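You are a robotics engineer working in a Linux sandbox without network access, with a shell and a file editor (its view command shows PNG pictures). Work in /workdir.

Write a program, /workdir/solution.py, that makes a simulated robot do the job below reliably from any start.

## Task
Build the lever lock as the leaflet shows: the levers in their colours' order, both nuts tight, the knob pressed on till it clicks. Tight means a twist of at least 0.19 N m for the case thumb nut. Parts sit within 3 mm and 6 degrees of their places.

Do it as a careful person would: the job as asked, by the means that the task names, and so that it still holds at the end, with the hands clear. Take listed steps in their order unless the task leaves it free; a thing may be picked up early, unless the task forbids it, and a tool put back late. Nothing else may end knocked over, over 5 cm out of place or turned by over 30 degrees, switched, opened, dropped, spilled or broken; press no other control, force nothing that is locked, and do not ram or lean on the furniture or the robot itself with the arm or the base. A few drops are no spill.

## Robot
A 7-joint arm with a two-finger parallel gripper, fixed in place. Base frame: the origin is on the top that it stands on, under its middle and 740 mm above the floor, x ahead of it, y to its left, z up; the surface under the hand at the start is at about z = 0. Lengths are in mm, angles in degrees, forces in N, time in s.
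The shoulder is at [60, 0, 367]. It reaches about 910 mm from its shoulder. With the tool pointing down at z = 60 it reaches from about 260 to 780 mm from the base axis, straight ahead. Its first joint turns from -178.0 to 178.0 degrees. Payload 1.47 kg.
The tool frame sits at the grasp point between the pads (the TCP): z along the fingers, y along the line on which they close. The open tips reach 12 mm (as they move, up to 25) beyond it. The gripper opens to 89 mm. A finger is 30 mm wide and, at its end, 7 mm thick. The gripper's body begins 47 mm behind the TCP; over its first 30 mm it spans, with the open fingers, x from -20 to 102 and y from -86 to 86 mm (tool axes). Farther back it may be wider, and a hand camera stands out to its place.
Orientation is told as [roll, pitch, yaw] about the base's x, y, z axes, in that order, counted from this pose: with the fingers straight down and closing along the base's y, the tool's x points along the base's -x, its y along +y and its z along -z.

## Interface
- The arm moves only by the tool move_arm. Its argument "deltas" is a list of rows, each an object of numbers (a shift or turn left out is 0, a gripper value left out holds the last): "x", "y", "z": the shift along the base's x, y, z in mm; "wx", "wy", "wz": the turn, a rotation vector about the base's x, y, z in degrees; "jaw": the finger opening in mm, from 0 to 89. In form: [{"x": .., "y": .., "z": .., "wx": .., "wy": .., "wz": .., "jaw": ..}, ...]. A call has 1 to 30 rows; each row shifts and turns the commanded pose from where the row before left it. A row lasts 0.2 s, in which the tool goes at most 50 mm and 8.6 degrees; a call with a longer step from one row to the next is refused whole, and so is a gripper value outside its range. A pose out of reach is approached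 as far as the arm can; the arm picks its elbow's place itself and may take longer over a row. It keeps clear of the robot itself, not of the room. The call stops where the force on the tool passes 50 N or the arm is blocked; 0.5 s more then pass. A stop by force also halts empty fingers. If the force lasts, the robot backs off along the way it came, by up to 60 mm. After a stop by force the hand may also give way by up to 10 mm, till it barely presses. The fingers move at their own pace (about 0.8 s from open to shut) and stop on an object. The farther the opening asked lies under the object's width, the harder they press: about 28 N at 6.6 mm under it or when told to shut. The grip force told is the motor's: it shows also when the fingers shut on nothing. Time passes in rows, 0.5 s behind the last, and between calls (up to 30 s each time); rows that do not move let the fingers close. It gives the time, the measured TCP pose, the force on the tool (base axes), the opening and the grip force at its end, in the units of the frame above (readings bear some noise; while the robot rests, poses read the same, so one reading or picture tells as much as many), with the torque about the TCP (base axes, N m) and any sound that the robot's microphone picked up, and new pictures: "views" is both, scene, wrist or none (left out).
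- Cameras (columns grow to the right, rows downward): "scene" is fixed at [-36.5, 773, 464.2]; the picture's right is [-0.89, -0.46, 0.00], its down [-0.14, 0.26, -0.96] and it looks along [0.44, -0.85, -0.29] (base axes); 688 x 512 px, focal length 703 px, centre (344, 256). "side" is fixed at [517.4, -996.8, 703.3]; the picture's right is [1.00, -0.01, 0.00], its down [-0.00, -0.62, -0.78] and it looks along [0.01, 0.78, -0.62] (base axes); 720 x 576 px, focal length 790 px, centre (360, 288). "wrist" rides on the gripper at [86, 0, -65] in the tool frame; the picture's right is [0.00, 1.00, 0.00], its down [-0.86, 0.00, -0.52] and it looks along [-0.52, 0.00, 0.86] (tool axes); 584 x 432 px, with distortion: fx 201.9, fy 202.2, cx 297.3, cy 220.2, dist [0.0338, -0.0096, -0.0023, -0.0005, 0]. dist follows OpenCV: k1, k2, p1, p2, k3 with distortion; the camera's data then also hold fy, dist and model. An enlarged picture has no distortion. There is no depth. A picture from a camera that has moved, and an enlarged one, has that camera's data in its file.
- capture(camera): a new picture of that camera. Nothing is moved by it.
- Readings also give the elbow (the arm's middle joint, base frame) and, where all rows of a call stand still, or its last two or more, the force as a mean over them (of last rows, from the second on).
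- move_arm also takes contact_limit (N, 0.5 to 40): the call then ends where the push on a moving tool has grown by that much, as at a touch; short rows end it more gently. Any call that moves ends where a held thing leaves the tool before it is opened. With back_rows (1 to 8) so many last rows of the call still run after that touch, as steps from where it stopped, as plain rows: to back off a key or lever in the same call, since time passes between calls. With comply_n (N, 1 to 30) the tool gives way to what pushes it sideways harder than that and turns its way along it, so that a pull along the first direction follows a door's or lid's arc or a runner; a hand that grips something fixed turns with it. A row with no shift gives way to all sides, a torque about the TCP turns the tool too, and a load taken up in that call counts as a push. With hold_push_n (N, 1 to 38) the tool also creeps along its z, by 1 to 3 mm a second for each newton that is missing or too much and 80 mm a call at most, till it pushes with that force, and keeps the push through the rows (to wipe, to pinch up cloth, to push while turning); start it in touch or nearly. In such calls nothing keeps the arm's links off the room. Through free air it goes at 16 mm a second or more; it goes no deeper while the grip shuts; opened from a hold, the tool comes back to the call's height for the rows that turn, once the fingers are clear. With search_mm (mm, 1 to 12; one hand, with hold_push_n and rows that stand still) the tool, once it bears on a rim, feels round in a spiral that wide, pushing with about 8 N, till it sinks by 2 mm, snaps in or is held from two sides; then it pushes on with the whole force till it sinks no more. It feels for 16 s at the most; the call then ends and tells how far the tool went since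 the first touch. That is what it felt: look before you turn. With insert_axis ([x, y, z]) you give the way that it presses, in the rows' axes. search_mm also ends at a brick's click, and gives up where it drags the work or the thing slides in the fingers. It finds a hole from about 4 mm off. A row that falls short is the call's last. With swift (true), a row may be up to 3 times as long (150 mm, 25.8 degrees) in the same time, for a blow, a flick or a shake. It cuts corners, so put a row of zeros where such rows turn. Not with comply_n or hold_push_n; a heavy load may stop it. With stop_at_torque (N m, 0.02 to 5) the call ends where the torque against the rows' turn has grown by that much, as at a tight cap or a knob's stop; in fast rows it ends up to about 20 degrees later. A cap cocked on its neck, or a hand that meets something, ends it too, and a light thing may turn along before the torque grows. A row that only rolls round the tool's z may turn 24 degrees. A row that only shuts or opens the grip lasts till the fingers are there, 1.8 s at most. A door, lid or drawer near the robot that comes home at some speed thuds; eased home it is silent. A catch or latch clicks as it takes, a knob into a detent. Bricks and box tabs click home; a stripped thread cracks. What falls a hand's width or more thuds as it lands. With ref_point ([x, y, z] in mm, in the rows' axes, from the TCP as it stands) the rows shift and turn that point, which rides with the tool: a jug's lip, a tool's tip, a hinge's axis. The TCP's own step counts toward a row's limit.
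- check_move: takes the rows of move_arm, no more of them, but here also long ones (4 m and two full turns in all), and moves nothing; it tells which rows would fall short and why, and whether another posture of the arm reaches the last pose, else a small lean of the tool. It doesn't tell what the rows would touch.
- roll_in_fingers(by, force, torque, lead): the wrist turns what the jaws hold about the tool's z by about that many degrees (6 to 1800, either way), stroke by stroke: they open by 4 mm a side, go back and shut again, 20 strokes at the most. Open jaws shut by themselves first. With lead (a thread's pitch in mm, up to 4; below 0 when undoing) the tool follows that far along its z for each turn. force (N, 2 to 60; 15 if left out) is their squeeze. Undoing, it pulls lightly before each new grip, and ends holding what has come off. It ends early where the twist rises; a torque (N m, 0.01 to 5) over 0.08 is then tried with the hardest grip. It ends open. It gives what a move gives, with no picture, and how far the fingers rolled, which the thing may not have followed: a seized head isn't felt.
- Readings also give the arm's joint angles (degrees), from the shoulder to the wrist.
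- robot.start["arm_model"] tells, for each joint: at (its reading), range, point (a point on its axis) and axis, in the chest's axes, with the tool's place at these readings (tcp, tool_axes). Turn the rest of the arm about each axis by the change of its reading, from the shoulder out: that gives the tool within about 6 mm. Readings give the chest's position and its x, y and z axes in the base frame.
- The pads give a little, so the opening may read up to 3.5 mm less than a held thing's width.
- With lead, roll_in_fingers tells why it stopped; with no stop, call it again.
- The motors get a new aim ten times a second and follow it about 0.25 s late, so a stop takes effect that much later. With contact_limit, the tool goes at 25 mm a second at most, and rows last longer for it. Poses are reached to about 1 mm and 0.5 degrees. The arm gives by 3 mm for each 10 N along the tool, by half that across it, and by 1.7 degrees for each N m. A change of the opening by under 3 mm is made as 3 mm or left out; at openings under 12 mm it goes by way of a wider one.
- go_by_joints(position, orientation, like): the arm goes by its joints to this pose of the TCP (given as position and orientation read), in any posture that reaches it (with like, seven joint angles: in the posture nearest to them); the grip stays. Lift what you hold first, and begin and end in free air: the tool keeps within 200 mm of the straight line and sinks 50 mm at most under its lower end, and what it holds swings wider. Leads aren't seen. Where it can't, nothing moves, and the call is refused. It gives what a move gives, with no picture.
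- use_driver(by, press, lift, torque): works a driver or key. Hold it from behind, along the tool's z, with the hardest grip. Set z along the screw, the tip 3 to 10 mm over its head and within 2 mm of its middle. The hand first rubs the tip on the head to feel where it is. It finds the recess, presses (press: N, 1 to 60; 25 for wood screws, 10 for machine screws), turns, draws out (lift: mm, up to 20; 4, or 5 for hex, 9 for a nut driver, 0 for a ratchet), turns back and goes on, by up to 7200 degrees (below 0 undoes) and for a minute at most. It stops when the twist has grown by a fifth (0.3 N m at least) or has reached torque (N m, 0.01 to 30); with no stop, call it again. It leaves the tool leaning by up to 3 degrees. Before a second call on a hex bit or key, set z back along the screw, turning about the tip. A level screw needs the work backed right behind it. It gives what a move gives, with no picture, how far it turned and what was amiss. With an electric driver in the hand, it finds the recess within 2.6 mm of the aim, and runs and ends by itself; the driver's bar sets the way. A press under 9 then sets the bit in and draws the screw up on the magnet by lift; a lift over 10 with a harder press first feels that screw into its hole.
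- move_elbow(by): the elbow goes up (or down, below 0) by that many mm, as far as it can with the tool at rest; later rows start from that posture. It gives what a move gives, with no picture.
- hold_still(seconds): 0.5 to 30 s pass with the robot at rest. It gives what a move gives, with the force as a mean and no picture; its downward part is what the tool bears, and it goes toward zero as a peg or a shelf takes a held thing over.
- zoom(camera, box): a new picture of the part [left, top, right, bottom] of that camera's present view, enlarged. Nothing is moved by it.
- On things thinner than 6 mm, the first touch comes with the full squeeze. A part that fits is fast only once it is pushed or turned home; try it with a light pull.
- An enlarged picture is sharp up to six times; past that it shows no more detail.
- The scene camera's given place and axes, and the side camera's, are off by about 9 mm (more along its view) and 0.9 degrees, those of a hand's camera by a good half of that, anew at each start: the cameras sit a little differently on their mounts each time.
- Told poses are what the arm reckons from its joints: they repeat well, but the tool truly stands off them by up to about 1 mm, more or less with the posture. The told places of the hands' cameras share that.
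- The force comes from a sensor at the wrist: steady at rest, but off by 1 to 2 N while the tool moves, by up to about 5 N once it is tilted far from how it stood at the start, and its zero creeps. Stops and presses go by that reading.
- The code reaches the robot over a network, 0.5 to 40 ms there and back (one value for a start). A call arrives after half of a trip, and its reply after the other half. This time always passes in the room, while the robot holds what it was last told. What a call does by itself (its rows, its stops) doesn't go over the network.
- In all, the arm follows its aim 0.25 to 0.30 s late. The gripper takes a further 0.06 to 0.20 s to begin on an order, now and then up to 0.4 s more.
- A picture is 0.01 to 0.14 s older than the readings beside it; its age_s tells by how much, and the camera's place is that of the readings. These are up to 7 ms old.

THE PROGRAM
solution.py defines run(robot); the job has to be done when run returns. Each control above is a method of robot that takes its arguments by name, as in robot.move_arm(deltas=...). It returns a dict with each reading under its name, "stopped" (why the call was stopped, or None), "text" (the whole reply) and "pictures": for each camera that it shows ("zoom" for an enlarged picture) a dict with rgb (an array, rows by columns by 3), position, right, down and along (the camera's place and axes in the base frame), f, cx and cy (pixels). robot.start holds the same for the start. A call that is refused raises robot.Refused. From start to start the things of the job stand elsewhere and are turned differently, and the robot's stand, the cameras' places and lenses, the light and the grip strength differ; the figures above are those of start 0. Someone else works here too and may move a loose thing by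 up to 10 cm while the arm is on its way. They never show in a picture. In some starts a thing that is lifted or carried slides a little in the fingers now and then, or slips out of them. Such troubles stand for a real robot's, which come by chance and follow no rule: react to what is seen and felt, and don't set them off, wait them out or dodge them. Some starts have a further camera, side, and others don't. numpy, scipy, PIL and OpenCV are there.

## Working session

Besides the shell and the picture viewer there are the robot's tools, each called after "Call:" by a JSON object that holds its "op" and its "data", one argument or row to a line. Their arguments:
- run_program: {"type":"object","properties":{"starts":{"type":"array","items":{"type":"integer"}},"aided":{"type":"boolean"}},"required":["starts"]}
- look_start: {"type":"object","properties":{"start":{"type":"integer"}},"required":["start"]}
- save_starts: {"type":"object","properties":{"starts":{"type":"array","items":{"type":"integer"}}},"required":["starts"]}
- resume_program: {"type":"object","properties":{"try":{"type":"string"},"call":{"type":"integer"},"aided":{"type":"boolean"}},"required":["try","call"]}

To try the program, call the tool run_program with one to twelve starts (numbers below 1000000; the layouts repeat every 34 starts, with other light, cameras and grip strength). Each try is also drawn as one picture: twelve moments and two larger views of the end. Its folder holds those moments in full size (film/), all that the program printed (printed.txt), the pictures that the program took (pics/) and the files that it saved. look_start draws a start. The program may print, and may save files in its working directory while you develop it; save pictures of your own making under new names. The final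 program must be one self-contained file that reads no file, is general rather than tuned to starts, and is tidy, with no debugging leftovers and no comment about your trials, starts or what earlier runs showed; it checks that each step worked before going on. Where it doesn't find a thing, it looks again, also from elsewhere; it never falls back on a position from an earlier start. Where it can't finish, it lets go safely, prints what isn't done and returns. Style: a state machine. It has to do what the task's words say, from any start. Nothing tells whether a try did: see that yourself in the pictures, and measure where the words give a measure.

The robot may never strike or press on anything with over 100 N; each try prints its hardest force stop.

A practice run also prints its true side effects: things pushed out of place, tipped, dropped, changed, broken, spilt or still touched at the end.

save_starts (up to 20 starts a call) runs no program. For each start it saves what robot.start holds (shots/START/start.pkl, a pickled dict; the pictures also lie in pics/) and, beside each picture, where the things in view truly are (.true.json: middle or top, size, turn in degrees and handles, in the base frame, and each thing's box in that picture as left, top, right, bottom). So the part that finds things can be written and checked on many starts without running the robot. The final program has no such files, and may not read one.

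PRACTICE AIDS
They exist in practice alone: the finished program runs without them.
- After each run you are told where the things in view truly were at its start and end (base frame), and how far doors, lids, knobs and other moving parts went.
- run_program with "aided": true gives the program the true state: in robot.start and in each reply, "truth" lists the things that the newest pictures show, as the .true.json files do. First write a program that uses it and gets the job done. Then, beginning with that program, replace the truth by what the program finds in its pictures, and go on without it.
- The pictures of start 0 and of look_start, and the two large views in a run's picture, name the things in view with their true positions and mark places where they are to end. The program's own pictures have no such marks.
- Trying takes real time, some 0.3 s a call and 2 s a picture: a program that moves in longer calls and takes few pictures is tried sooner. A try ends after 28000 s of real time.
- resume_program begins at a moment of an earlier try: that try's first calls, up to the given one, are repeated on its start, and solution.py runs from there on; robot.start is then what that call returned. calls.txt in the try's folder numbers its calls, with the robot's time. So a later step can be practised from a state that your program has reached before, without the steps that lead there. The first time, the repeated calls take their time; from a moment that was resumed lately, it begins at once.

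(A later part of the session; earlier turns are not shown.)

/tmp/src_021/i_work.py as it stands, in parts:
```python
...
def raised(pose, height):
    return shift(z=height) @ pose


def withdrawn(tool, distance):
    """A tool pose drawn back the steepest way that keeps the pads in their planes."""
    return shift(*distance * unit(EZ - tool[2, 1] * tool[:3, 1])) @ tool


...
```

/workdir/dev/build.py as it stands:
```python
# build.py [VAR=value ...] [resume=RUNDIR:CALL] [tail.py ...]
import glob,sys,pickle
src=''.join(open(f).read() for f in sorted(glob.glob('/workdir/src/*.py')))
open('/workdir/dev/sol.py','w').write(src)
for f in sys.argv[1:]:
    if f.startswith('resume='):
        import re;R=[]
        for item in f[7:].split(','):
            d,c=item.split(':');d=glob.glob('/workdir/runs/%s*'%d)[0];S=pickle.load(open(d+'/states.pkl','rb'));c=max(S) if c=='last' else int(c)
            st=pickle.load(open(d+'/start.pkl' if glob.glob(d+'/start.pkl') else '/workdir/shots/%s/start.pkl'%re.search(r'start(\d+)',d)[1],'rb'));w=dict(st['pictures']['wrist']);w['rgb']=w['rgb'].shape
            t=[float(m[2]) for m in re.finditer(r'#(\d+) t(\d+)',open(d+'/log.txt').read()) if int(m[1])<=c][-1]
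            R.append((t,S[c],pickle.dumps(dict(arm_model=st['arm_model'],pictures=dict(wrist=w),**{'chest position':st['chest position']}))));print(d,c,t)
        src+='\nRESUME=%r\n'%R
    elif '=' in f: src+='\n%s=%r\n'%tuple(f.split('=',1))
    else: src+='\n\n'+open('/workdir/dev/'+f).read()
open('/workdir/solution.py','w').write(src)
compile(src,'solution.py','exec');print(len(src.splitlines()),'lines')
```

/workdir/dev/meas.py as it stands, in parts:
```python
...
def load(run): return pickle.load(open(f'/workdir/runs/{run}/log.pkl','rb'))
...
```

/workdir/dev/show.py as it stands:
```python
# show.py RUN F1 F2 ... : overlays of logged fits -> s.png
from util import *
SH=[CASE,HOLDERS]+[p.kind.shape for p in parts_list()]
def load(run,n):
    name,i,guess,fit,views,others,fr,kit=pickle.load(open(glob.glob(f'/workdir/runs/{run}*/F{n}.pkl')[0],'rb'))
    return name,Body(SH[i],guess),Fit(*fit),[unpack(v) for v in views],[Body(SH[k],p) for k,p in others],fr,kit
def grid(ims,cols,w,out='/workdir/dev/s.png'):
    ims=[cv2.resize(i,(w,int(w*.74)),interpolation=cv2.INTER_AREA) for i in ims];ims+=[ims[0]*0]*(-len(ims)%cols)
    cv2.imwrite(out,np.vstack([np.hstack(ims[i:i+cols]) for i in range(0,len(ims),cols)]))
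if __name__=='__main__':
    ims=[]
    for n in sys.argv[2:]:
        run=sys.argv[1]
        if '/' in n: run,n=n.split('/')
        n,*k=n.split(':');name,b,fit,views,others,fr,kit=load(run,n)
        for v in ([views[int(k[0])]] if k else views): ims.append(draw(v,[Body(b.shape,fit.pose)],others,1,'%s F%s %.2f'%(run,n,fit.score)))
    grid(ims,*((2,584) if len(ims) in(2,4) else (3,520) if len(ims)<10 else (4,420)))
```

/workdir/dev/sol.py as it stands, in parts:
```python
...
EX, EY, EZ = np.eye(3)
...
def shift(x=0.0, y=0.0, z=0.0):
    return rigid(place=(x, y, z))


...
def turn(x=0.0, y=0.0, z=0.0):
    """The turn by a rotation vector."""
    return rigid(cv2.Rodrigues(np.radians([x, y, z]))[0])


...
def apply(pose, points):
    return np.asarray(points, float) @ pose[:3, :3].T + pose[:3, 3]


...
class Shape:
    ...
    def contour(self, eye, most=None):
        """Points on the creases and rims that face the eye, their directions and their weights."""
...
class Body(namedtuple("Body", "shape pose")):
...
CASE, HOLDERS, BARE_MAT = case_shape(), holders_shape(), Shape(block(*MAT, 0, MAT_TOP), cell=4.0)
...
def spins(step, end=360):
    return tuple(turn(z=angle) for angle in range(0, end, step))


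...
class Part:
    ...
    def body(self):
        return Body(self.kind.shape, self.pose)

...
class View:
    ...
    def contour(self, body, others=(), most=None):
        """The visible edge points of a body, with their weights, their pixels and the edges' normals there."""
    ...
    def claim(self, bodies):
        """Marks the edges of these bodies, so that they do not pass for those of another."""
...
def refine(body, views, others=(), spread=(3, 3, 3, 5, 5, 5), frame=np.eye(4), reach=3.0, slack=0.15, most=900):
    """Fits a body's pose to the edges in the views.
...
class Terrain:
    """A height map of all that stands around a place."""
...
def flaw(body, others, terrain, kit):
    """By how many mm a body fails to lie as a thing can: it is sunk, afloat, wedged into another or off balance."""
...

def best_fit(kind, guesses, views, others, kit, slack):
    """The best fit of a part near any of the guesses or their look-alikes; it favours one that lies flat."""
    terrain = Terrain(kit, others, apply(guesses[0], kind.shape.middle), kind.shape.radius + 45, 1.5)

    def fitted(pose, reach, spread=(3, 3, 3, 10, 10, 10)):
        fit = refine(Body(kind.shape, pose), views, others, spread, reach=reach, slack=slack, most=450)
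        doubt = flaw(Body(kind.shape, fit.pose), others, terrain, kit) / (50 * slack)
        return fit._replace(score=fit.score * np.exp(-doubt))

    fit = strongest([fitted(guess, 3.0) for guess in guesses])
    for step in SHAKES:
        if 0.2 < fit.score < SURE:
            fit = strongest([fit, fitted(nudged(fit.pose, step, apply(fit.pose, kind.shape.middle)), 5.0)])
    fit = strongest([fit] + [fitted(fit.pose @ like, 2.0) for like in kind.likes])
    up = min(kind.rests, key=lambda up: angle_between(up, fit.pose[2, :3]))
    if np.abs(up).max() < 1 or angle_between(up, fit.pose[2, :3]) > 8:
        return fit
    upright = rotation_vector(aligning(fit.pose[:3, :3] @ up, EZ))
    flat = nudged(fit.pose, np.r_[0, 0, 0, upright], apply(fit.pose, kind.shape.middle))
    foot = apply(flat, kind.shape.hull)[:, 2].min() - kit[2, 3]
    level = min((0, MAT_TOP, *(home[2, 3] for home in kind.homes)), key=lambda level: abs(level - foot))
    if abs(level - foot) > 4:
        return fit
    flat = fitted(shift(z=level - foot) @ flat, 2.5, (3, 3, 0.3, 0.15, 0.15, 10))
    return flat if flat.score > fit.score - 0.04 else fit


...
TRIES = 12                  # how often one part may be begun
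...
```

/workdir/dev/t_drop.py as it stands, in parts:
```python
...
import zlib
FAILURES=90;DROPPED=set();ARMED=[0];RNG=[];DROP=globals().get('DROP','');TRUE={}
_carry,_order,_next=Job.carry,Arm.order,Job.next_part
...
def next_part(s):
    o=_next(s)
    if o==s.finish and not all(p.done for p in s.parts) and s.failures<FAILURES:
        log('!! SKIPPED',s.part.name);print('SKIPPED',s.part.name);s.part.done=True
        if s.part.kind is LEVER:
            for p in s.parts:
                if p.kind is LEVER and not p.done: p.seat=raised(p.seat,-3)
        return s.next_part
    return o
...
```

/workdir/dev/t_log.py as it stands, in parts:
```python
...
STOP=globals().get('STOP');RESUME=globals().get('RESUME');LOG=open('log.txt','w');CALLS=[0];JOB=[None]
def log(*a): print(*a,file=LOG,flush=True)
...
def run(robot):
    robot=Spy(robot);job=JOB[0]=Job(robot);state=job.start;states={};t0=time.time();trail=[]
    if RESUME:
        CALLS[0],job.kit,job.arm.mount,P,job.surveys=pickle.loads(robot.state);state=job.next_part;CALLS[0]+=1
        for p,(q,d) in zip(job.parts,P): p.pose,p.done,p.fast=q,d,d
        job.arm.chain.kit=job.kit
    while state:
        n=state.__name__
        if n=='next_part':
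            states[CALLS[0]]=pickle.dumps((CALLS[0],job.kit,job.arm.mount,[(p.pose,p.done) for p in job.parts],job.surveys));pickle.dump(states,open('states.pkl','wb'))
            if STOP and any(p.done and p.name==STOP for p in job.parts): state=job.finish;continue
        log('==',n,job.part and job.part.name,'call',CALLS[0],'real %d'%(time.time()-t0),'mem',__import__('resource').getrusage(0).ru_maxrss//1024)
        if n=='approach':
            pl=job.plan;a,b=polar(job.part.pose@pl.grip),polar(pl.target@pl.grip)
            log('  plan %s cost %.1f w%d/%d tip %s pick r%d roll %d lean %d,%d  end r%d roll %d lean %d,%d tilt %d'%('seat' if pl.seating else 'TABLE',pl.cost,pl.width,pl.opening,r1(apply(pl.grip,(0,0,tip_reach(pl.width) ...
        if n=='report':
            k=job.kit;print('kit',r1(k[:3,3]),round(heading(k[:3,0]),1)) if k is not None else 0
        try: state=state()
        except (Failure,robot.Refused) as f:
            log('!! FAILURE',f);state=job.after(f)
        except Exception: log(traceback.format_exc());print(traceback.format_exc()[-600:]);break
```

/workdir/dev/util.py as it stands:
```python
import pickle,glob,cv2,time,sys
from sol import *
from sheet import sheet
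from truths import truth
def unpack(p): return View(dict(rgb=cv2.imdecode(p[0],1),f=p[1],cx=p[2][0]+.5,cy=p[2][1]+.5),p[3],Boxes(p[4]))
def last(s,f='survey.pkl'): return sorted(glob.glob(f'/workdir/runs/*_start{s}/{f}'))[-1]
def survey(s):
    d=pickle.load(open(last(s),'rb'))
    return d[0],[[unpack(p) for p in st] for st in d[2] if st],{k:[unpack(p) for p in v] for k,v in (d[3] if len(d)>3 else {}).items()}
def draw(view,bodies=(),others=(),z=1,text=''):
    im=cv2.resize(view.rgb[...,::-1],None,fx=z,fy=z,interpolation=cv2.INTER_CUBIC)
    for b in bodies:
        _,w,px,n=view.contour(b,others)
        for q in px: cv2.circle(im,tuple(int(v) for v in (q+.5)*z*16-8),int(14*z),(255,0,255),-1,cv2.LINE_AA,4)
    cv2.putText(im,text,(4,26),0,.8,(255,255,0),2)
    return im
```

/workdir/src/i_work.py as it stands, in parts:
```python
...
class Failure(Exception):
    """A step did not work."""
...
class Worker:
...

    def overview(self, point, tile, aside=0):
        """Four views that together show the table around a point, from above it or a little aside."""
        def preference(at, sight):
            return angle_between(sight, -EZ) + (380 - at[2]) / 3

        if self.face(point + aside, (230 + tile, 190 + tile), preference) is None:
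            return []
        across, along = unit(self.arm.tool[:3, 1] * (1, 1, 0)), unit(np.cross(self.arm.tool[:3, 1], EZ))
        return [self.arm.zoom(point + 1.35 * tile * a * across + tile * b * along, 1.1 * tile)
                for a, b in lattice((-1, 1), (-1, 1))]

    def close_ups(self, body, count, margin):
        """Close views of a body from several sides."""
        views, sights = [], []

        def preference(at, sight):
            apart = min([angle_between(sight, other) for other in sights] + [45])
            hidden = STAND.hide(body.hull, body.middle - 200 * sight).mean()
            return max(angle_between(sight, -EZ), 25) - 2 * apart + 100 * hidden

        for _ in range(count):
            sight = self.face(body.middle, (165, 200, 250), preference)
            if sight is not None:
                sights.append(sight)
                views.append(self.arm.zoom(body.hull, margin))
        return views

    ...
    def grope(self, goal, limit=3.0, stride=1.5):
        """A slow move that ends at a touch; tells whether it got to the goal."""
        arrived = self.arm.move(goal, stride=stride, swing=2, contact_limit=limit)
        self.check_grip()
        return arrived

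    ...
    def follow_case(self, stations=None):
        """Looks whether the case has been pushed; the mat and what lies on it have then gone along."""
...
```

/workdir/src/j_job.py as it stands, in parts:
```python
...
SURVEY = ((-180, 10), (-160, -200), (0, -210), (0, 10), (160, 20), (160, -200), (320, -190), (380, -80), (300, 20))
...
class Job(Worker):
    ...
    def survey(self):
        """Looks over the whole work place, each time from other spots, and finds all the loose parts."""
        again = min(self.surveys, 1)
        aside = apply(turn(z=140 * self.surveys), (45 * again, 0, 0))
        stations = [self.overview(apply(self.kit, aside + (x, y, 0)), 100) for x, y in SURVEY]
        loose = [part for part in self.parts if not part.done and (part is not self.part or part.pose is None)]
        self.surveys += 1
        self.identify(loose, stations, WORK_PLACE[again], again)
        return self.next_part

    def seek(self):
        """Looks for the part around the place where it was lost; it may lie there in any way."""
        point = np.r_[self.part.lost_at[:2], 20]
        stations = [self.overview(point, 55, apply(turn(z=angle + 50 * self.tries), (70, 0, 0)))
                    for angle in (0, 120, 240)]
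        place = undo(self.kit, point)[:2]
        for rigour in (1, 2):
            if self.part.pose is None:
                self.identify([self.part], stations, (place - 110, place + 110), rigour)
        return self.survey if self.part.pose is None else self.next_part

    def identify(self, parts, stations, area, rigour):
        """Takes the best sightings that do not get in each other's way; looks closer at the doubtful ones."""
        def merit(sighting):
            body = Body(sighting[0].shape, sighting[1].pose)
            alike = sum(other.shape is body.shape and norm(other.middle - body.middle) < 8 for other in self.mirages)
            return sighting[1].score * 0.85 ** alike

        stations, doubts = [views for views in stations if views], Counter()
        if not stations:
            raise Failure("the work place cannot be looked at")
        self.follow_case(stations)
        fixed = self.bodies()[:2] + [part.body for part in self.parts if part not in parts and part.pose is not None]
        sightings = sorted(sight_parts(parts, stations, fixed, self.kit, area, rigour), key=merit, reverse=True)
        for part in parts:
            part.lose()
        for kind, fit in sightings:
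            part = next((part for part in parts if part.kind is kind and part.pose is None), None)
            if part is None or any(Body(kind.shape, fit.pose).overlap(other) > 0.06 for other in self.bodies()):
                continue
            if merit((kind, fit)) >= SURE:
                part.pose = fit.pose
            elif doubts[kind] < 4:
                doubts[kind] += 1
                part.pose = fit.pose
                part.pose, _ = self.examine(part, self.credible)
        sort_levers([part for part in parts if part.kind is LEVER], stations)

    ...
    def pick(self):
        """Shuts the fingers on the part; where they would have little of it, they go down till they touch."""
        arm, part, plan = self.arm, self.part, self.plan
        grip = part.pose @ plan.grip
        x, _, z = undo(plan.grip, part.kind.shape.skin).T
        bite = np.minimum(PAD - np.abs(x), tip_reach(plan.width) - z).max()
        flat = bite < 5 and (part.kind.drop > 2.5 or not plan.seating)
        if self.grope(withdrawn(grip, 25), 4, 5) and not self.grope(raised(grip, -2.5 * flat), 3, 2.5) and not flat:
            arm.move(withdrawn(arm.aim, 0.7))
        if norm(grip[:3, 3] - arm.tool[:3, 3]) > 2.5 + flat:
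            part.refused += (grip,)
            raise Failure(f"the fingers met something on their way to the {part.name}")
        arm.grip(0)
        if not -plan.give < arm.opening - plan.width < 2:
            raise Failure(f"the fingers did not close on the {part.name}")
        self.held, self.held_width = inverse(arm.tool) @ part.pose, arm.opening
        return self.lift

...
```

View /workdir/dev/s.png

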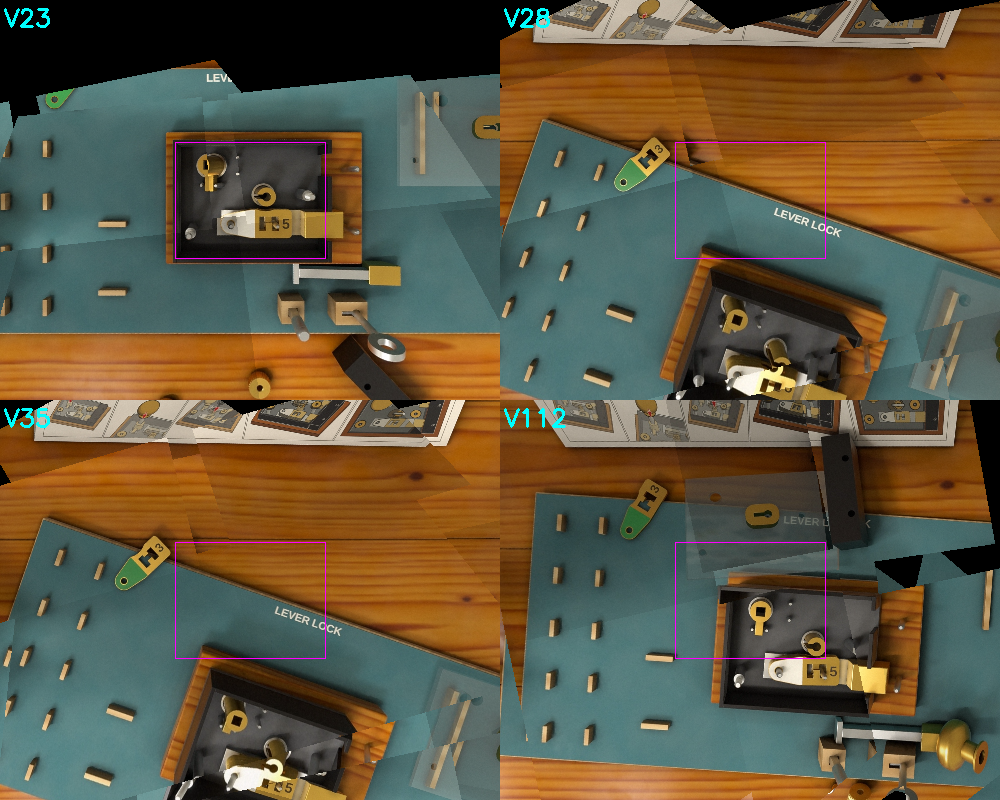

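```bash
cd /workdir; dev/E <<'E'
sub('dev/t_drop.py',"FAILURES=90;","FAILURES=90;TRIES=7;SKIPS=[0];","""        log('!! SKIPPED',s.part.name);""","""        SKIPS[0]+=1
        if SKIPS[0]>1: return o
        log('!! SKIPPED',s.part.name);""")
E
python3 - <<'E'
import pickle,cv2,numpy as np
for r in ('037_start56','037_start53','037_start50'): print(r,sorted(pickle.load(open(f'/workdir/runs/{r}/states.pkl','rb'))))
for n in (1,2): print(cv2.pointPolygonTest(cv2.convexHull(np.float32([[0,0],[1,1]][:n])),[3.,4.],True))
E
grep -n "^== \(seek\|next_part\|survey\)" runs/037_start56/log.txt | sed -n 1,12p;  grep -n "^== \(seek\|next_part\|survey\) white" runs/037_start53/log.txt | sed -n 1,4p; grep -n "^== \(seek\|next_part\|survey\) key" runs/037_start50/log.txt | sed -n 1,4p; dev/D 037_start56 red 14
```

```text
037_start56 [91, 127, 155, 191, 312, 386, 485, 578, 650, 749, 828, 900, 918, 988, 1061, 1098, 1125, 1161, 1187, 1225, 1252, 1288, 1316, 1353, 1376, 1418, 1455, 1477, 1505, 1541, 1569, 1606, 1628, 1654, 1690, 1726, 1763, 1867, 1903, 2010, 2047, 2073, 2110, 2145, 2165, 2271, 2295, 2340]
037_start53 [86, 122, 150, 246, 346, 364, 370, 388, 418, 454, 482, 518, 546, 582, 610, 725, 797, 895, 987, 1086, 1171, 1272, 1364, 1463, 1487, 1524, 1561, 1599, 1622, 1649, 1669, 1701, 1764, 1826, 1888, 1950, 2012, 2074, 2136, 2198, 2266, 2330, 2366, 2399, 2437, 2461, 2490, 2526, 2581, 2617, 2640, 2664, 2778, 2815, 2947, 2966, 3056, 3167, 3272, 3296, 3326, 3362, 3385, 3425, 3461, 3490]
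037_start50 [138, 175, 211, 247, 274, 310, 339, 375, 401, 438, 465, 501, 582, 607, 636, 674, 697, 734, 778, 801, 836, 874, 905, 941, 967, 991, 1023, 1059, 1085, 1121, 1144, 1186, 1210, 1314, 1333, 1442, 1479, 1505, 1541, 1578, 1598, 1701, 1786, 1810, 1843, 1951, 1981, 1990, 1999, 2008, 2069, 2078]
-5.0
-3.605551275463989
28:== survey None call 37 real 30 mem 251
59:== next_part None call 91 real 115 mem 350
90:== seek dead bolt call 109 real 143 mem 359
100:== next_part dead bolt call 127 real 173 mem 363
149:== next_part dead bolt call 155 real 207 mem 363
180:== seek red lever call 173 real 228 mem 363
190:== next_part red lever call 191 real 250 mem 363
219:== seek red lever call 208 real 268 mem 365
252:== survey red lever call 253 real 321 mem 365
288:== next_part red lever call 312 real 359 mem 411
289:== seek red lever call 312 real 359 mem 411
298:== survey red lever call 330 real 377 mem 411
661:== seek white lever call 628 real 698 mem 445
692:== survey white lever call 671 real 758 mem 445
722:== next_part white lever call 725 real 800 mem 445
723:== seek white lever call 725 real 800 mem 445
2163:== next_part key call 1598 real 2486 mem 481
2171:== seek key call 1604 real 2492 mem 481
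2201:== survey key call 1647 real 2545 mem 481
2222:== next_part key call 1701 real 2581 mem 481
  DROP red lever row 6
!! FAILURE the red lever slipped
  true red lock lever [-157.0 46.0 21.0] tilt 15
  sight red lever 0.57@-157,46 0.30@-251,-4 0.30@-251,-63 0.26@-251,111
  F9 red lever 0.60 seen 522 [0.0 -0.3 -0.3 -0.3 0.1 -0.1] at [-157.3 46.7 21.9] tilt 15.3
  plan seat cost 2.9 w28/39 tip [39.0 -0.0 0.7] pick r327 roll 44 lean 1,5  end r401 roll 29 lean 9,17 tilt 0
  F10 hand red lever 0.70 seen 180 [-0.1 -0.0 -0.1 -0.3 -0.2 -0.0] at [-157.2 46.8 34.6] tilt 15.3
!! FAILURE the red lever slipped
  true red lock lever [-89.0 25.0 40.0] tilt 57
  sight red lever 0.36@-54,68 0.34@-34,68 0.31@-34,71 0.31@45,71 0.28@28,71 0.27@-5,69 0.25@20,69
  F11 red lever 0.02 seen 232 [1.6 -0.8 -1.8 -8.8 10.3 -0.4] at [-53.0 67.8 25.9] tilt 89.2
  F12 red lever 0.04 seen 330 [4.2 -1.4 1.3 0.3 3.8 2.8] at [-30.2 66.9 32.3] tilt 98.0
  F13 red lever 0.12 seen 277 [-1.5 -0.3 -5.1 -1.7 -1.2 -0.8] at [-36.1 71.4 22.7] tilt 82.4
  F14 red lever 0.16 seen 429 [-1.1 -0.2 -1.0 3.8 -3.6 -0.8] at [44.2 71.4 27.8] tilt 105.1
```

```bash
cd /workdir; dev/E <<'E'
sub('dev/t_log.py',"""        job.arm.chain.kit=job.kit
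""","""        job.arm.chain.kit=job.kit
        for p in job.parts:
            if p.pose is None and not p.done and globals().get('LOST'): p.lost_at=apply(job.kit,(*dict(eval(LOST))[CALLS[0]-1],20))
""","""            if STOP and any(p.done and p.name==STOP for p in job.parts)""","""            if RESUME and STOP=='1' and job.part and job.part.done or STOP and any(p.done and p.name==STOP for p in job.parts)""")
E
python3 dev/build.py STOP=1 "LOST={312:(-120,10),725:(-120,-20),1701:(50,-40)}" resume=037_start56:312,037_start53:725,037_start50:1701 t_log.py
```

```text
/workdir/runs/037_start56 312 342.0
/workdir/runs/037_start53 725 750.0
/workdir/runs/037_start50 1701 2222.0
2472 lines
```

Call:
{"op": "resume_program", "data": {
  "try": "037_start56",
  "call": 312
}}

```text
start 56: the program ran to its end; ended at 587 s after 187 calls; force stops 0; side effects: none; picture: runs/038_start56/film.png
truly, at the start (base frame, mm): dead bolt middle [281.0, -23.0, 31.0], turned 45.0 degrees; red lock lever middle [305.0, 145.0, 21.0], turned -45.0 degrees; yellow lock lever middle [223.0, 63.0, 21.0], turned -45.0 degrees; green lock lever middle [346.0, 186.0, 21.0], turned -45.0 degrees; blue lock lever middle [182.0, 22.0, 21.0], turned -45.0 degrees; white lock lever middle [264.0, 104.0, 21.0], turned -45.0 degrees; key curtain middle [513.0, -237.0, 23.0], turned -45.0 degrees; latch follower middle [548.0, -279.0, 25.0], turned -45.0 degrees; latch bolt middle [389.0, 85.0, 20.0], turned 45.0 degrees; bolt keep middle [483.0, -385.0, 15.0], turned 52.0 degrees; clear lock cover middle [663.0, -189.0, 27.0], turned -45.0 degrees; knob spindle middle [392.0, -187.0, 41.0], turned -45.0 degrees; bit key middle [438.0, -233.0, 53.0], turned -45.0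 degrees; case thumb nut middle [227.0, -211.0, 7.0], turned 177.0 degrees; case thumb nut middle [288.0, -80.0, 18.0], turned 70.0 degrees; door knob middle [608.0, -311.0, 33.0], turned -45.0 degrees
truly, at the end (base frame, mm): dead bolt middle [447.0, -107.0, 46.0], turned -44.0 degrees; red lock lever middle [432.0, -90.0, 39.0], turned -45.0 degrees; yellow lock lever middle [223.0, 63.0, 21.0], turned -45.0 degrees; green lock lever middle [346.0, 186.0, 21.0], turned -45.0 degrees; blue lock lever middle [182.0, 22.0, 21.0], turned -45.0 degrees; white lock lever middle [264.0, 104.0, 21.0], turned -45.0 degrees; key curtain middle [513.0, -237.0, 23.0], turned -45.0 degrees; latch follower middle [548.0, -279.0, 25.0], turned -45.0 degrees; latch bolt middle [389.0, 85.0, 20.0], turned 45.0 degrees; bolt keep middle [483.0, -385.0, 15.0], turned 52.0 degrees; clear lock cover middle [663.0, -189.0, 27.0], turned -45.0 degrees; knob spindle middle [392.0, -187.0, 41.0], turned -45.0 degrees; bit key middle [438.0, -233.0, 53.0], turned -45.0 degrees; case thumb nut middle [227.0, -211.0, 7.0], turned 177.0 degrees; case thumb nut middle [288.0, -80.0, 18.0], turned 70.0 degrees; door knob middle [608.0, -311.0, 33.0], turned -45.0 degrees
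Trouble: the fingers did not close on the red lever
Trouble: the red lever slipped
Trouble: the red lever has slid too far in the fingers
kit [444.5 -69.6 -0.1] -45.0
Not done: yellow lever, green lever, blue lever, white lever, follower, curtain, latch bolt, keep, cover, first nut, second nut, spindle, knob, key
```

```bash
cd /workdir; grep -E '^  (F[0-9]|plan|kit|case|DROP|true|sight)|^!!|== (survey|seek|finish|park)|Trace|Error' runs/038_start56/log.txt | sed 's/best_fit //; s/fit_in_//; s/score //; s/moved //' | cut -c1-150; sed -i 's/plan|kit|DROP/plan|kit|case|DROP/' dev/L
```

```text
== seek red lever call 313 real 0 mem 102
  case 0.40 seen 2245 0.9s 
  sight red lever 0.30@-251,-121 0.31@-251,-63 0.30@-251,-5
  case 0.20 seen 2245 4.3s 
  sight red lever 0.30@-251,-121 0.31@-251,-63 0.30@-251,-5 0.61@-89,24
  F0 red lever 0.54 seen 425 [0.1 0.1 -0.4 0.0 0.0 0.1] at [-89.8 25.0 40.7] tilt 57.1
  plan seat cost 7.1 w28/33 tip [57.0 0.0 0.5] pick r330 roll -118 lean -41,-39  end r409 roll -151 lean 0,0 tilt 0
!! FAILURE the fingers did not close on the red lever
== survey red lever call 347 real 68 mem 346
  case 0.51 seen 2390 0.7s 
  sight yellow lever 0.78@-250,-121 0.98@-250,-63 0.96@-250,-4 0.70@-250,111 0.33@-250,-63 0.28@-250,111 0.32@-250,-121 0.33@-250,-4
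  sight follower 0.78@220,-75
  sight curtain 0.81@165,-70
  sight latch bolt 0.61@-148,70
  sight keep 0.73@249,-195
  sight cover 0.69@237,69 0.33@237,69
  sight first nut 0.86@-54,-253 0.80@-103,-118
  sight spindle 0.60@45,-120 0.29@45,-120
  sight knob 0.69@285,-55
  sight key 0.57@110,-120 0.28@110,-120
  F1 red lever 0.56 seen 436 [0.8 4.4 0.2 -1.6 0.0 1.4] at [-89.7 29.4 41.0] tilt 57.0
  plan seat cost 7.1 w28/33 tip [57.0 0.0 0.5] pick r334 roll -120 lean -41,-38  end r409 roll -151 lean 0,0 tilt 0
  F2 hand red lever 0.64 seen 223 [0.3 -0.0 -0.1 -0.1 0.2 0.3] at [-90.4 29.4 59.2] tilt 56.7
!! FAILURE the red lever slipped
== seek red lever call 420 real 116 mem 368
  case 0.49 seen 2071 0.4s 
  sight red lever 
  case 0.22 seen 2071 4.0s 
  sight red lever 0.62@-89,31
  F3 red lever 0.55 seen 395 [0.2 0.1 -0.4 0.0 0.3 -0.3] at [-89.7 31.5 41.2] tilt 123.7
  plan seat cost 6.0 w28/34 tip [30.0 0.0 6.2] pick r335 roll 50 lean -19,-18  end r396 roll 29 lean 14,25 tilt 0
  F4 hand red lever 0.64 seen 137 [1.9 -3.7 0.0 3.5 2.7 6.6] at [-88.4 35.1 64.6] tilt 59.1
  F5 hand red lever 0.67 seen 138 [0.2 0.2 0.2 -0.1 0.0 -0.0] at [4.9 -24.5 75.5] tilt 0.3
  case 0.45 seen 1165 0.3s 
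  F6 hand red lever 0.65 seen 138 [-0.2 -0.1 -0.0 -0.0 -0.0 -0.1] at [5.0 -24.5 71.2] tilt 0.4
!! FAILURE the red lever has slid too far in the fingers
== park red lever call 459 real 185 mem 368
  F7 hand red lever 0.63 seen 138 [0.1 0.1 0.1 -0.1 0.0 -0.0] at [120.5 -280.5 62.5] tilt 0.4
  F8 red lever 0.59 seen 495 [-0.1 0.3 -2.2 -173.7 46.7 -0.5] at [120.6 -280.3 1.8] tilt 180.0
  plan seat cost 2.8 w28/39 tip [51.0 0.0 0.5] pick r471 roll 7 lean 0,0  end r404 roll 29 lean 0,0 tilt 0
  F9 hand red lever 0.66 seen 199 [-0.2 -0.3 -0.0 0.1 0.2 -0.3] at [119.6 -281.0 13.8] tilt 0.1
  F10 hand red lever 0.68 seen 200 [-0.2 0.0 -0.1 0.0 -0.1 0.0] at [5.3 -23.8 87.7] tilt 0.1
  case 0.50 seen 1182 0.2s 
  F11 hand red lever 0.68 seen 203 [-0.0 -0.2 0.1 -0.1 -0.1 -0.1] at [5.3 -24.0 70.4] tilt 0.0
  kit [-0.17 -0.21 0.36] 
  F12 seat red lever 0.59 seen 211 [-0.2 0.4 0.2 0.0 -0.3 -0.1] at [4.8 -23.6 38.7] tilt 0.3
== finish red lever call 498 real 235 mem 368
```

Call:
{"op": "resume_program", "data": {
  "try": "037_start53",
  "call": 725
}}

```text
start 53: the program ran to its end; ended at 823 s after 47 calls; force stops 0; side effects: none; picture: runs/039_start53/film.png
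truly, at the start (base frame, mm): dead bolt middle [317.0, -199.0, 31.0], turned 45.0 degrees; red lock lever middle [340.0, -32.0, 21.0], turned -45.0 degrees; yellow lock lever middle [258.0, -114.0, 21.0], turned -45.0 degrees; green lock lever middle [381.0, 9.0, 21.0], turned -45.0 degrees; blue lock lever middle [217.0, -155.0, 21.0], turned -45.0 degrees; white lock lever middle [299.0, -73.0, 21.0], turned -45.0 degrees; key curtain middle [548.0, -414.0, 23.0], turned -45.0 degrees; latch follower middle [605.0, -457.0, 25.0], turned 124.0 degrees; latch bolt middle [398.0, -88.0, 20.0], turned 31.0 degrees; bolt keep middle [528.0, -560.0, 15.0], turned -111.0 degrees; clear lock cover middle [698.0, -366.0, 27.0], turned -45.0 degrees; knob spindle middle [428.0, -364.0, 41.0], turned -45.0 degrees; bit key middle [474.0, -410.0, 53.0], turned -45.0 degrees; case thumb nut middle [380.0, -308.0, 18.0], turned 68.0 degrees; case thumb nut middle [337.0, -364.0, 7.0], turned -79.0 degrees; door knob middle [643.0, -488.0, 33.0], turned -45.0 degrees
truly, at the end (base frame, mm): dead bolt middle [483.0, -284.0, 46.0], turned -45.0 degrees; red lock lever middle [466.0, -268.0, 38.0], turned -45.0 degrees; yellow lock lever middle [467.0, -268.0, 41.0], turned -45.0 degrees; green lock lever middle [467.0, -268.0, 44.0], turned -45.0 degrees; blue lock lever middle [466.0, -267.0, 47.0], turned -45.0 degrees; white lock lever middle [467.0, -267.0, 50.0], turned -45.0 degrees; key curtain middle [548.0, -414.0, 23.0], turned -45.0 degrees; latch follower middle [605.0, -457.0, 25.0], turned 124.0 degrees; latch bolt middle [398.0, -88.0, 20.0], turned 31.0 degrees; bolt keep middle [528.0, -560.0, 15.0], turned -111.0 degrees; clear lock cover middle [698.0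, -366.0, 27.0], turned -45.0 degrees; knob spindle middle [428.0, -364.0, 41.0], turned -45.0 degrees; bit key middle [474.0, -410.0, 53.0], turned -45.0 degrees; case thumb nut middle [380.0, -308.0, 18.0], turned 68.0 degrees; case thumb nut middle [337.0, -364.0, 7.0], turned -79.0 degrees; door knob middle [643.0, -488.0, 33.0], turned -45.0 degrees
kit [479.6 -246.4 0.0] -44.9
Not done: follower, curtain, latch bolt, keep, cover, first nut, second nut, spindle, knob, key
```

```bash
cd /workdir; dev/E <<'E'
sub('src/j_job.py','''        stations = [self.overview(apply(self.kit, aside + (x, y, 0)), 100) for x, y in SURVEY]
''','''        stations = self.overviews([(apply(self.kit, aside + (x, y, 0)), 0) for x, y in SURVEY], 100)
''','''        stations = [self.overview(point, 55, apply(turn(z=angle + 50 * self.tries), (70, 0, 0)))
                    for angle in (0, 120, 240)]
''','''        stations = self.overviews([(point, apply(spin @ turn(z=50 * self.tries), 70 * EX)) for spin in spins(120)], 55)
''','''        stations, doubts = [views for views in stations if views], Counter()
        if not stations:
            raise Failure("the work place cannot be looked at")
        self.follow_case(stations)
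''','''        doubts = Counter()
''','''        if self.grope(withdrawn(grip, 25), 4, 5) and not self.grope(raised(grip, -2.5 * flat), 3, 2.5) and not flat:
''','''        if self.grope(withdrawn(grip, 25), 4, 5) and not self.grope(grip @ shift(z=2.7 * flat), 3, 2.5) and not flat:
''','> 2.5 + flat:','> 2.5 + 1.2 * flat:')
sub('src/i_work.py','    def overview(self, point, tile, aside=0):','    def overview(self, point, aside, tile):','''    def close_ups(self''','''    def overviews(self, spots, tile):
        stations = list(filter(None, [self.overview(point, aside, tile) for point, aside in spots]))
        if not stations:
            raise Failure("the table cannot be looked at")
        self.follow_case(stations)
        return stations

    def close_ups(self''')
E
python3 dev/build.py STOP=1 "LOST={312:(-120,10),725:(-120,-20),1701:(50,-40)}" resume=037_start56:312,037_start53:725,037_start50:1701 t_log.py; dev/L 039
```

```text
/workdir/runs/037_start56 312 342.0
/workdir/runs/037_start53 725 750.0
/workdir/runs/037_start50 1701 2222.0
2475 lines
  case 0.45 seen 975 0.7s 
  sight white lever 
  case 0.22 seen 975 2.7s 
  sight white lever 0.53@-88,-4 0.34@-38,-68 0.34@-38,-68 0.36@-23,-66
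  F0 white lever 0.56 seen 428 [0.1 0.1 -1.0 -0.0 0.1 -0.5] at [-88.2 -4.4 41.4] tilt 121.6
  plan seat cost 8.5 w28/35 tip [42.0 0.0 7.0] pick r397 roll 17 lean -5,-17  end r518 roll 10 lean 7,39 tilt 0
  F1 hand white lever 0.58 seen 131 [-0.0 -0.5 0.1 -0.6 -0.0 -1.0] at [-89.3 -4.6 59.9] tilt 58.2
  F2 hand white lever 0.62 seen 133 [0.2 -0.2 0.1 -0.3 0.0 -0.1] at [4.8 -23.7 77.9] tilt 0.4
  case 0.48 seen 1060 0.3s 
  F3 hand white lever 0.63 seen 134 [-0.0 0.1 -0.0 -0.0 -0.1 -0.0] at [4.7 -23.8 71.7] tilt 0.2
  kit [-0.21 0.18 0.49] 
  F4 seat white lever 0.68 seen 174 [0.4 0.2 0.3 0.0 0.1 0.1] at [5.4 -23.8 50.8] tilt 0.1
== finish white lever call 771 real 73 mem 338
```

Call:
{"op": "resume_program", "data": {
  "try": "037_start50",
  "call": 1701
}}

```text
start 50: the program ran to its end; ended at 3053 s after 679 calls; force stops 0; side effects: none; picture: runs/040_start50/film.png
truly, at the start (base frame, mm): dead bolt middle [317.0, -58.0, 31.0], turned 45.0 degrees; red lock lever middle [340.0, 110.0, 21.0], turned -45.0 degrees; yellow lock lever middle [258.0, 28.0, 21.0], turned -45.0 degrees; green lock lever middle [381.0, 151.0, 21.0], turned -45.0 degrees; blue lock lever middle [217.0, -13.0, 21.0], turned -45.0 degrees; white lock lever middle [299.0, 69.0, 21.0], turned -45.0 degrees; key curtain middle [559.0, -280.0, 23.0], turned 116.0 degrees; latch follower middle [583.0, -315.0, 25.0], turned -45.0 degrees; latch bolt middle [401.0, 30.0, 20.0], turned 99.0 degrees; bolt keep middle [549.0, -394.0, 27.0], turned 71.0 degrees; clear lock cover middle [698.0, -224.0, 27.0], turned -45.0 degrees; knob spindle middle [428.0, -223.0, 41.0], turned -45.0 degrees; bit key middle [474.0, -269.0, 53.0], turned -45.0 degrees;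 case thumb nut middle [401.0, -307.0, 7.0], turned -29.0 degrees; case thumb nut middle [364.0, -144.0, 18.0], turned -109.0 degrees; door knob middle [648.0, -329.0, 33.0], turned 101.0 degrees
truly, at the end (base frame, mm): dead bolt middle [484.0, -141.0, 46.0], turned -45.0 degrees; red lock lever middle [467.0, -125.0, 38.0], turned -45.0 degrees; yellow lock lever middle [467.0, -125.0, 41.0], turned -45.0 degrees; green lock lever middle [467.0, -125.0, 44.0], turned -45.0 degrees; blue lock lever middle [467.0, -125.0, 47.0], turned -45.0 degrees; white lock lever middle [467.0, -125.0, 50.0], turned -45.0 degrees; key curtain middle [493.0, -112.0, 45.0], turned -44.0 degrees; latch follower middle [470.0, -57.0, 47.0], turned -46.0 degrees; latch bolt middle [528.0, -105.0, 42.0], turned -45.0 degrees; bolt keep middle [545.0, -170.0, 45.0], turned -45.0 degrees; clear lock cover middle [480.0, -105.0, 68.0], turned -45.0 degrees; knob spindle middle [476.0, -51.0, 62.0], turned -47.0 degrees; bit key middle [489.0, -132.0, 78.0], turned 3.0 degrees; case thumb nut middle [521.0, -138.0, 72.0], turned 51.0 degrees; case thumb nut middle [418.0, -85.0, 72.0], turned -119.0 degrees; door knob middle [476.0, -51.0, 90.0], turned 135.0 degrees
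kit [482.2 -103.8 -0.1] -45.3
Not done: key
```

```bash
cd /workdir; dev/L 040 | head -70 | cut -c1-150
```

```text
  case 0.28 seen 3029 1.7s 
  sight key 
  sight key 0.38@25,-11 0.30@2,-21 0.32@-16,-12 0.31@0,64 0.29@31,10 0.37@13,61 0.33@54,66 0.33@-22,11 0.37@-9,62 0.31@-7,29 0.31@81,67 0.35@79,67
  F0 key 0.38 seen 393 [-0.1 -0.5 -0.3 1.8 -0.0 -0.7] at [25.7 -12.5 78.0] tilt 78.3
  F1 key 0.08 seen 317 [0.3 -0.8 -2.2 4.6 -0.4 2.7] at [13.8 61.0 93.0] tilt 138.1
  F2 key 0.16 seen 245 [-3.3 -1.1 0.7 -10.5 -4.2 1.2] at [-12.6 61.7 51.9] tilt 91.3
  F3 key 0.13 seen 249 [-2.1 0.6 -5.1 -5.9 2.8 0.6] at [77.4 68.0 30.9] tilt 82.0
== survey key call 1745 real 79 mem 305
  case 0.27 seen 4091 1.3s 
  sight key 
  case 0.28 seen 1726 0.8s 
  sight key 
  sight key 0.44@25,-12 0.35@-7,-18 0.35@-7,-18 0.29@31,9 0.33@-23,10 0.37@66,64 0.29@37,66 0.29@11,65 0.33@-9,64 0.30@-12,27 0.37@82,64 0.36@-35,65
  F4 key 0.38 seen 400 [-0.1 -0.4 -0.6 -0.0 -0.1 -0.1] at [25.5 -12.4 77.4] tilt 78.1
  F5 key 0.15 seen 244 [-1.3 0.8 -6.5 10.2 4.4 0.1] at [65.6 65.1 39.5] tilt 90.8
  F6 key 0.14 seen 250 [-2.5 -1.2 -2.9 3.0 11.5 -1.3] at [79.9 62.9 43.6] tilt 84.3
  F7 key 0.11 seen 310 [-0.1 1.3 2.2 -6.1 -15.3 -1.6] at [-35.8 67.1 41.2] tilt 67.9
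== survey key call 1844 real 202 mem 387
  case 0.23 seen 2541 10.3s PUSHED [1.2 1.5 -0.1 -0.0 -0.0 0.0]
  sight key 0.29@-135,176
  F8 key 0.11 seen 319 [0.8 -0.7 -2.7 -6.8 -2.9 -1.4] at [-134.5 176.2 0.4] tilt 79.1
  case 0.26 seen 2636 0.9s 
  sight key 
  sight key 0.41@25,-13 0.30@3,-22 0.28@-17,-12 0.29@31,7 0.28@128,-156 0.33@-22,10 0.26@-9,27
  F9 key 0.27 seen 300 [0.3 0.4 1.6 0.5 2.5 -2.2] at [-22.5 11.2 86.3] tilt 94.7
  F10 key 0.28 seen 398 [0.7 -0.3 -0.3 -0.9 0.5 0.7] at [4.6 -23.3 74.4] tilt 72.1
  F11 key 0.37 seen 392 [0.3 -0.6 0.5 -1.0 0.2 -0.1] at [25.8 -14.1 78.0] tilt 78.1
  F12 key 0.35 seen 386 [-5.8 -21.2 -6.2 -172.0 48.3 19.0] at [26.1 -14.1 77.7] tilt 78.4
== survey key call 1950 real 350 mem 389
  case 0.26 seen 2083 0.9s 
  sight key 
  case 0.27 seen 2394 0.8s 
  sight key 
  sight key 0.41@25,-13 0.41@25,-13 0.32@-16,-14 0.27@32,7 0.26@-22,11 0.26@79,-64 0.32@-23,7
  F13 key 0.29 seen 400 [-0.4 0.0 -0.8 0.9 -0.7 -1.5] at [-16.7 -14.4 77.2] tilt 76.7
  F14 key 0.25 seen 348 [-0.4 -1.4 0.6 0.2 1.4 2.0] at [-23.4 6.6 85.5] tilt 93.5
  F15 key 0.08 seen 311 [-0.5 -0.5 -3.7 -2.2 3.6 2.6] at [79.1 -65.1 39.6] tilt 74.5
  F16 key 0.35 seen 393 [0.0 -0.2 0.0 -0.2 -0.2 0.1] at [25.9 -14.1 78.0] tilt 78.0
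== survey key call 2050 real 475 mem 389
  case 0.29 seen 3837 1.5s 
  sight key 
  case 0.30 seen 1675 0.6s 
  sight key 
  sight key 0.43@25,-13 0.34@1,-23 0.31@124,-17 0.34@-23,7 0.29@32,0 0.26@124,-3 0.31@124,21 0.29@124,39 0.33@-23,7 0.29@124,-40 0.29@-8,27
  F17 key 0.04 seen 257 [-2.5 -3.1 1.6 -7.0 9.5 -11.0] at [122.4 18.1 50.3] tilt 152.7
  F18 key 0.10 seen 323 [-1.3 -2.6 -4.2 -0.0 -4.9 1.0] at [123.4 -20.0 37.8] tilt 130.5
  F19 key 0.29 seen 385 [2.8 -0.4 -0.6 0.5 -1.8 5.0] at [4.7 -23.4 73.7] tilt 70.4
  F20 key 0.06 seen 312 [1.1 -1.7 -1.9 3.4 -2.6 -3.7] at [126.0 -42.3 45.2] tilt 149.7
== survey key call 2148 real 596 mem 389
  case 0.28 seen 2914 0.8s 
  sight key 
  case 0.27 seen 3057 0.8s 
  sight key 
  sight key 0.38@25,-13 0.30@-6,-21 0.25@31,11 0.31@-16,-14 0.27@-22,10 0.28@76,-66
  F21 key 0.27 seen 391 [-5.2 2.1 0.7 -1.6 1.8 -12.7] at [-11.3 -19.2 76.3] tilt 74.6
  F22 key 0.14 seen 224 [-0.1 -0.5 1.9 -1.8 -0.1 -0.2] at [76.4 -67.2 37.6] tilt 85.0
  F23 key 0.27 seen 398 [-0.4 0.6 -1.7 0.2 -1.9 -2.2] at [-16.5 -14.3 76.6] tilt 76.8
  F24 key 0.19 seen 397 [-4.6 7.5 -1.5 152.5 71.0 14.3] at [26.7 18.7 84.0] tilt 95.2
== survey key call 2250 real 720 mem 392
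  case 0.26 seen 3122 0.8s 
  sight key 
  case 0.26 seen 1661 0.6s 
  sight key 
  sight key 0.40@26,-14 0.32@-8,-20 0.32@12,-22 0.28@32,3 0.32@-21,-5 0.26@81,-130 0.28@-8,27 0.31@132,-157 0.31@42,-64 0.33@-52,-29 0.28@118,-156
  F25 key 0.17 seen 184 [17.2 9.8 -36.4 -31.1 -87.7 107.5] at [-35.8 -19.2 55.0] tilt 84.9
  F26 key 0.34 seen 383 [9.9 5.5 1.9 -1.0 -7.6 22.9] at [22.6 -17.1 77.5] tilt 77.3
  F27 key 0.35 seen 389 [3.3 3.1 0.2 1.5 -2.3 9.3] at [25.9 -14.1 77.7] tilt 77.9
  plan seat cost 6.4 w28/35 tip [0.0 9.0 61.7] pick r431 roll -101 lean -32,-22  end r462 roll 123 lean -33,22 tilt 0
  F28 key 0.39 seen 389 [0.2 0.2 0.2 0.2 0.2 -0.4] at [26.0 -13.9 77.9] tilt 77.7
  plan seat cost 6.2 w28/36 tip [0.0 9.0 61.7] pick r432 roll -100 lean -32,-22  end r462 roll 123 lean -33,22 tilt 0
```

```bash
cd /workdir; dev/L 040 | tail -n +71 | cut -c1-150; cd dev; cat > q6.py <<'E'
from show import *
for n in (0,4,10,13,19,9):
    name,b,fit,views,others,fr,kit=load('040',n);body=Body(b.shape,fit.pose)
    f0=refine(body,views,others,reach=1.5,slack=.2,most=450)
    for v in views: v.claim([Body(BARE_MAT,kit),*others])
    f1=refine(body,views,others,reach=1.5,slack=.2,most=450)
    cl=np.mean([v.claimed[tuple(np.int32(v.contour(body,others)[2]+.5).T[::-1])].mean() for v in views])
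    print(n,'%.2f unclaimed %.2f claimed %.2f share %.2f flaw %.1f'%(fit.score,f0.score,f1.score,cl,flaw(body,others,Terrain(kit,others,body.middle,100,1.5),kit)))
E
python3 q6.py; python3 show.py 040 0 10
```

```text
  F29 key 0.37 seen 389 [-0.0 -0.0 0.2 -0.3 -0.4 0.1] at [26.0 -13.9 78.1] tilt 78.1
  plan seat cost 6.4 w28/35 tip [0.0 9.0 61.7] pick r432 roll -100 lean -33,-22  end r462 roll 123 lean -33,22 tilt 0
  F30 key 0.39 seen 389 [0.0 0.0 -0.5 0.1 0.3 -0.0] at [26.0 -13.9 77.7] tilt 77.8
  plan seat cost 6.4 w28/35 tip [0.0 9.0 61.7] pick r432 roll -100 lean -32,-22  end r462 roll 123 lean -33,22 tilt 0
  F31 key 0.37 seen 389 [0.0 0.1 0.3 -0.1 -0.3 0.1] at [26.0 -13.8 78.0] tilt 78.1
  plan seat cost 6.8 w28/34 tip [0.0 9.0 61.7] pick r432 roll -100 lean -33,-22  end r462 roll 123 lean -33,22 tilt 0
== finish key call 2379 real 882 mem 392
0 0.38 unclaimed 0.51 claimed 0.37 share 0.45 flaw 0.0
4 0.38 unclaimed 0.50 claimed 0.38 share 0.44 flaw 0.0
10 0.28 unclaimed 0.38 claimed 0.28 share 0.51 flaw 0.0
13 0.29 unclaimed 0.38 claimed 0.28 share 0.40 flaw 0.0
19 0.29 unclaimed 0.37 claimed 0.28 share 0.49 flaw 0.0
9 0.27 unclaimed 0.46 claimed 0.27 share 0.72 flaw 0.0
```

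View /workdir/dev/s.png

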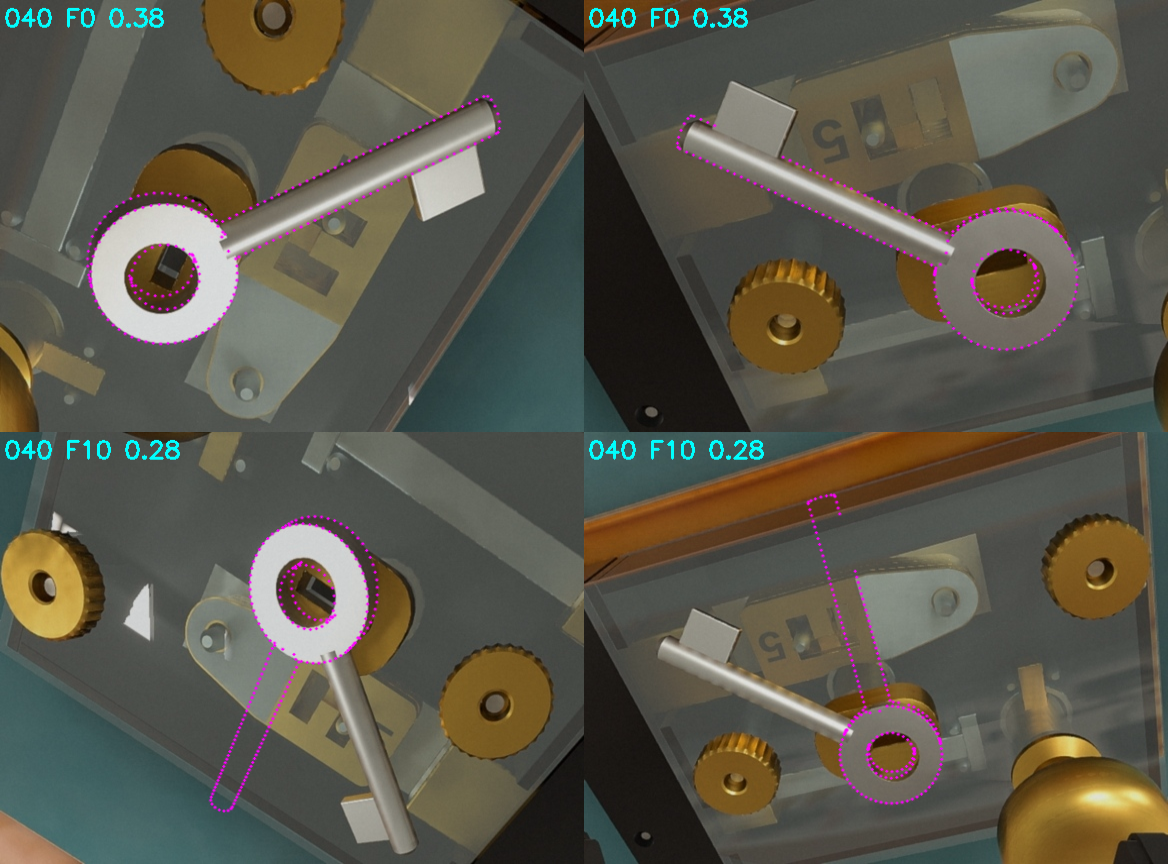

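```bash
cd /workdir; dev/L 040 2335 2350 170; ls runs/040_start50/pics | tail -12; cd dev; python3 - <<'E'
import glob,cv2,numpy as np
f=sorted(glob.glob('/workdir/runs/040_start50/pics/*.png'))[-3:]
cv2.imwrite('s.png',np.hstack([cv2.imread(x) for x in f]))
E
```

```text
#2336 t2970 n5 d[-5.2 34.4 23.6] -> [-7.7 13.1 182.6] F[-1.5 1.0 -1.7] M[-0.12 -0.13 0.07] w88.8 
miss [-0.6 0.1 0.2]
#2339 t2976 n28 d[6.0 -54.6 -21.7] -> [35.3 -21.2 161.0] F[-1.2 1.1 -1.8] M[-0.16 -0.16 0.03] w88.8 j[-10 13 -8 131 3 36 -138] 
miss [-0.4 -0.1 0.2]
F27 best_fit key score 0.35 seen 389 moved [3.3 3.1 0.2 1.5 -2.3 9.3] at [25.9 -14.1 77.7] tilt 77.9
== choose_grip key call 2340 real 828 mem 392
== approach key call 2340 real 829 mem 392
plan seat cost 6.4 w28/35 tip [0.0 9.0 61.7] pick r431 roll -101 lean -32,-22  end r462 roll 123 lean -33,22 tilt 0
#2342 t2982 n11 d[-18.4 43.6 -27.1] -> [-8.6 -3.3 133.8] F[-1.4 1.0 -1.7] M[-0.29 -0.22 0.04] w35.3 j[34 16 -37 144 -76 28 -18] 
miss [-0.3 0.2 0.1]
== next_part key call 2343 real 833 mem 392
== inspect key call 2343 real 833 mem 392
#2345 t2986 n10 d[-0.3 -86.6 41.5] -> [53.4 -64.1 175.2] F[-1.6 1.1 -1.9] M[-0.16 -0.22 0.03] w88.8 j[-3 12 -22 131 7 38 -103] 
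miss [0.3 0.4 -0.0]
#2348 t2991 n24 d[32.6 60.0 -14.8] -> [33.7 1.6 161.0] F[-1.6 1.2 -1.4] M[-0.15 -0.17 0.07] w88.8 j[18 29 -37 112 19 62 32] 
miss [0.3 0.6 0.6]
F28 best_fit key score 0.39 seen 389 moved [0.2 0.2 0.2 0.2 0.2 -0.4] at [26.0 -13.9 77.9] tilt 77.7
== choose_grip key call 2349 real 839 mem 392
== approach key call 2349 real 841 mem 392
plan seat cost 6.2 w28/36 tip [0.0 9.0 61.7] pick r432 roll -100 lean -32,-22  end r462 roll 123 lean -33,22 tilt 0
2434_zoom.json
2434_zoom.png
2438_zoom.json
2438_zoom.png
2441_zoom.json
2441_zoom.png
2444_zoom.json
2444_zoom.png
2447_zoom.json
2447_zoom.png
2450_zoom.json
2450_zoom.png
```

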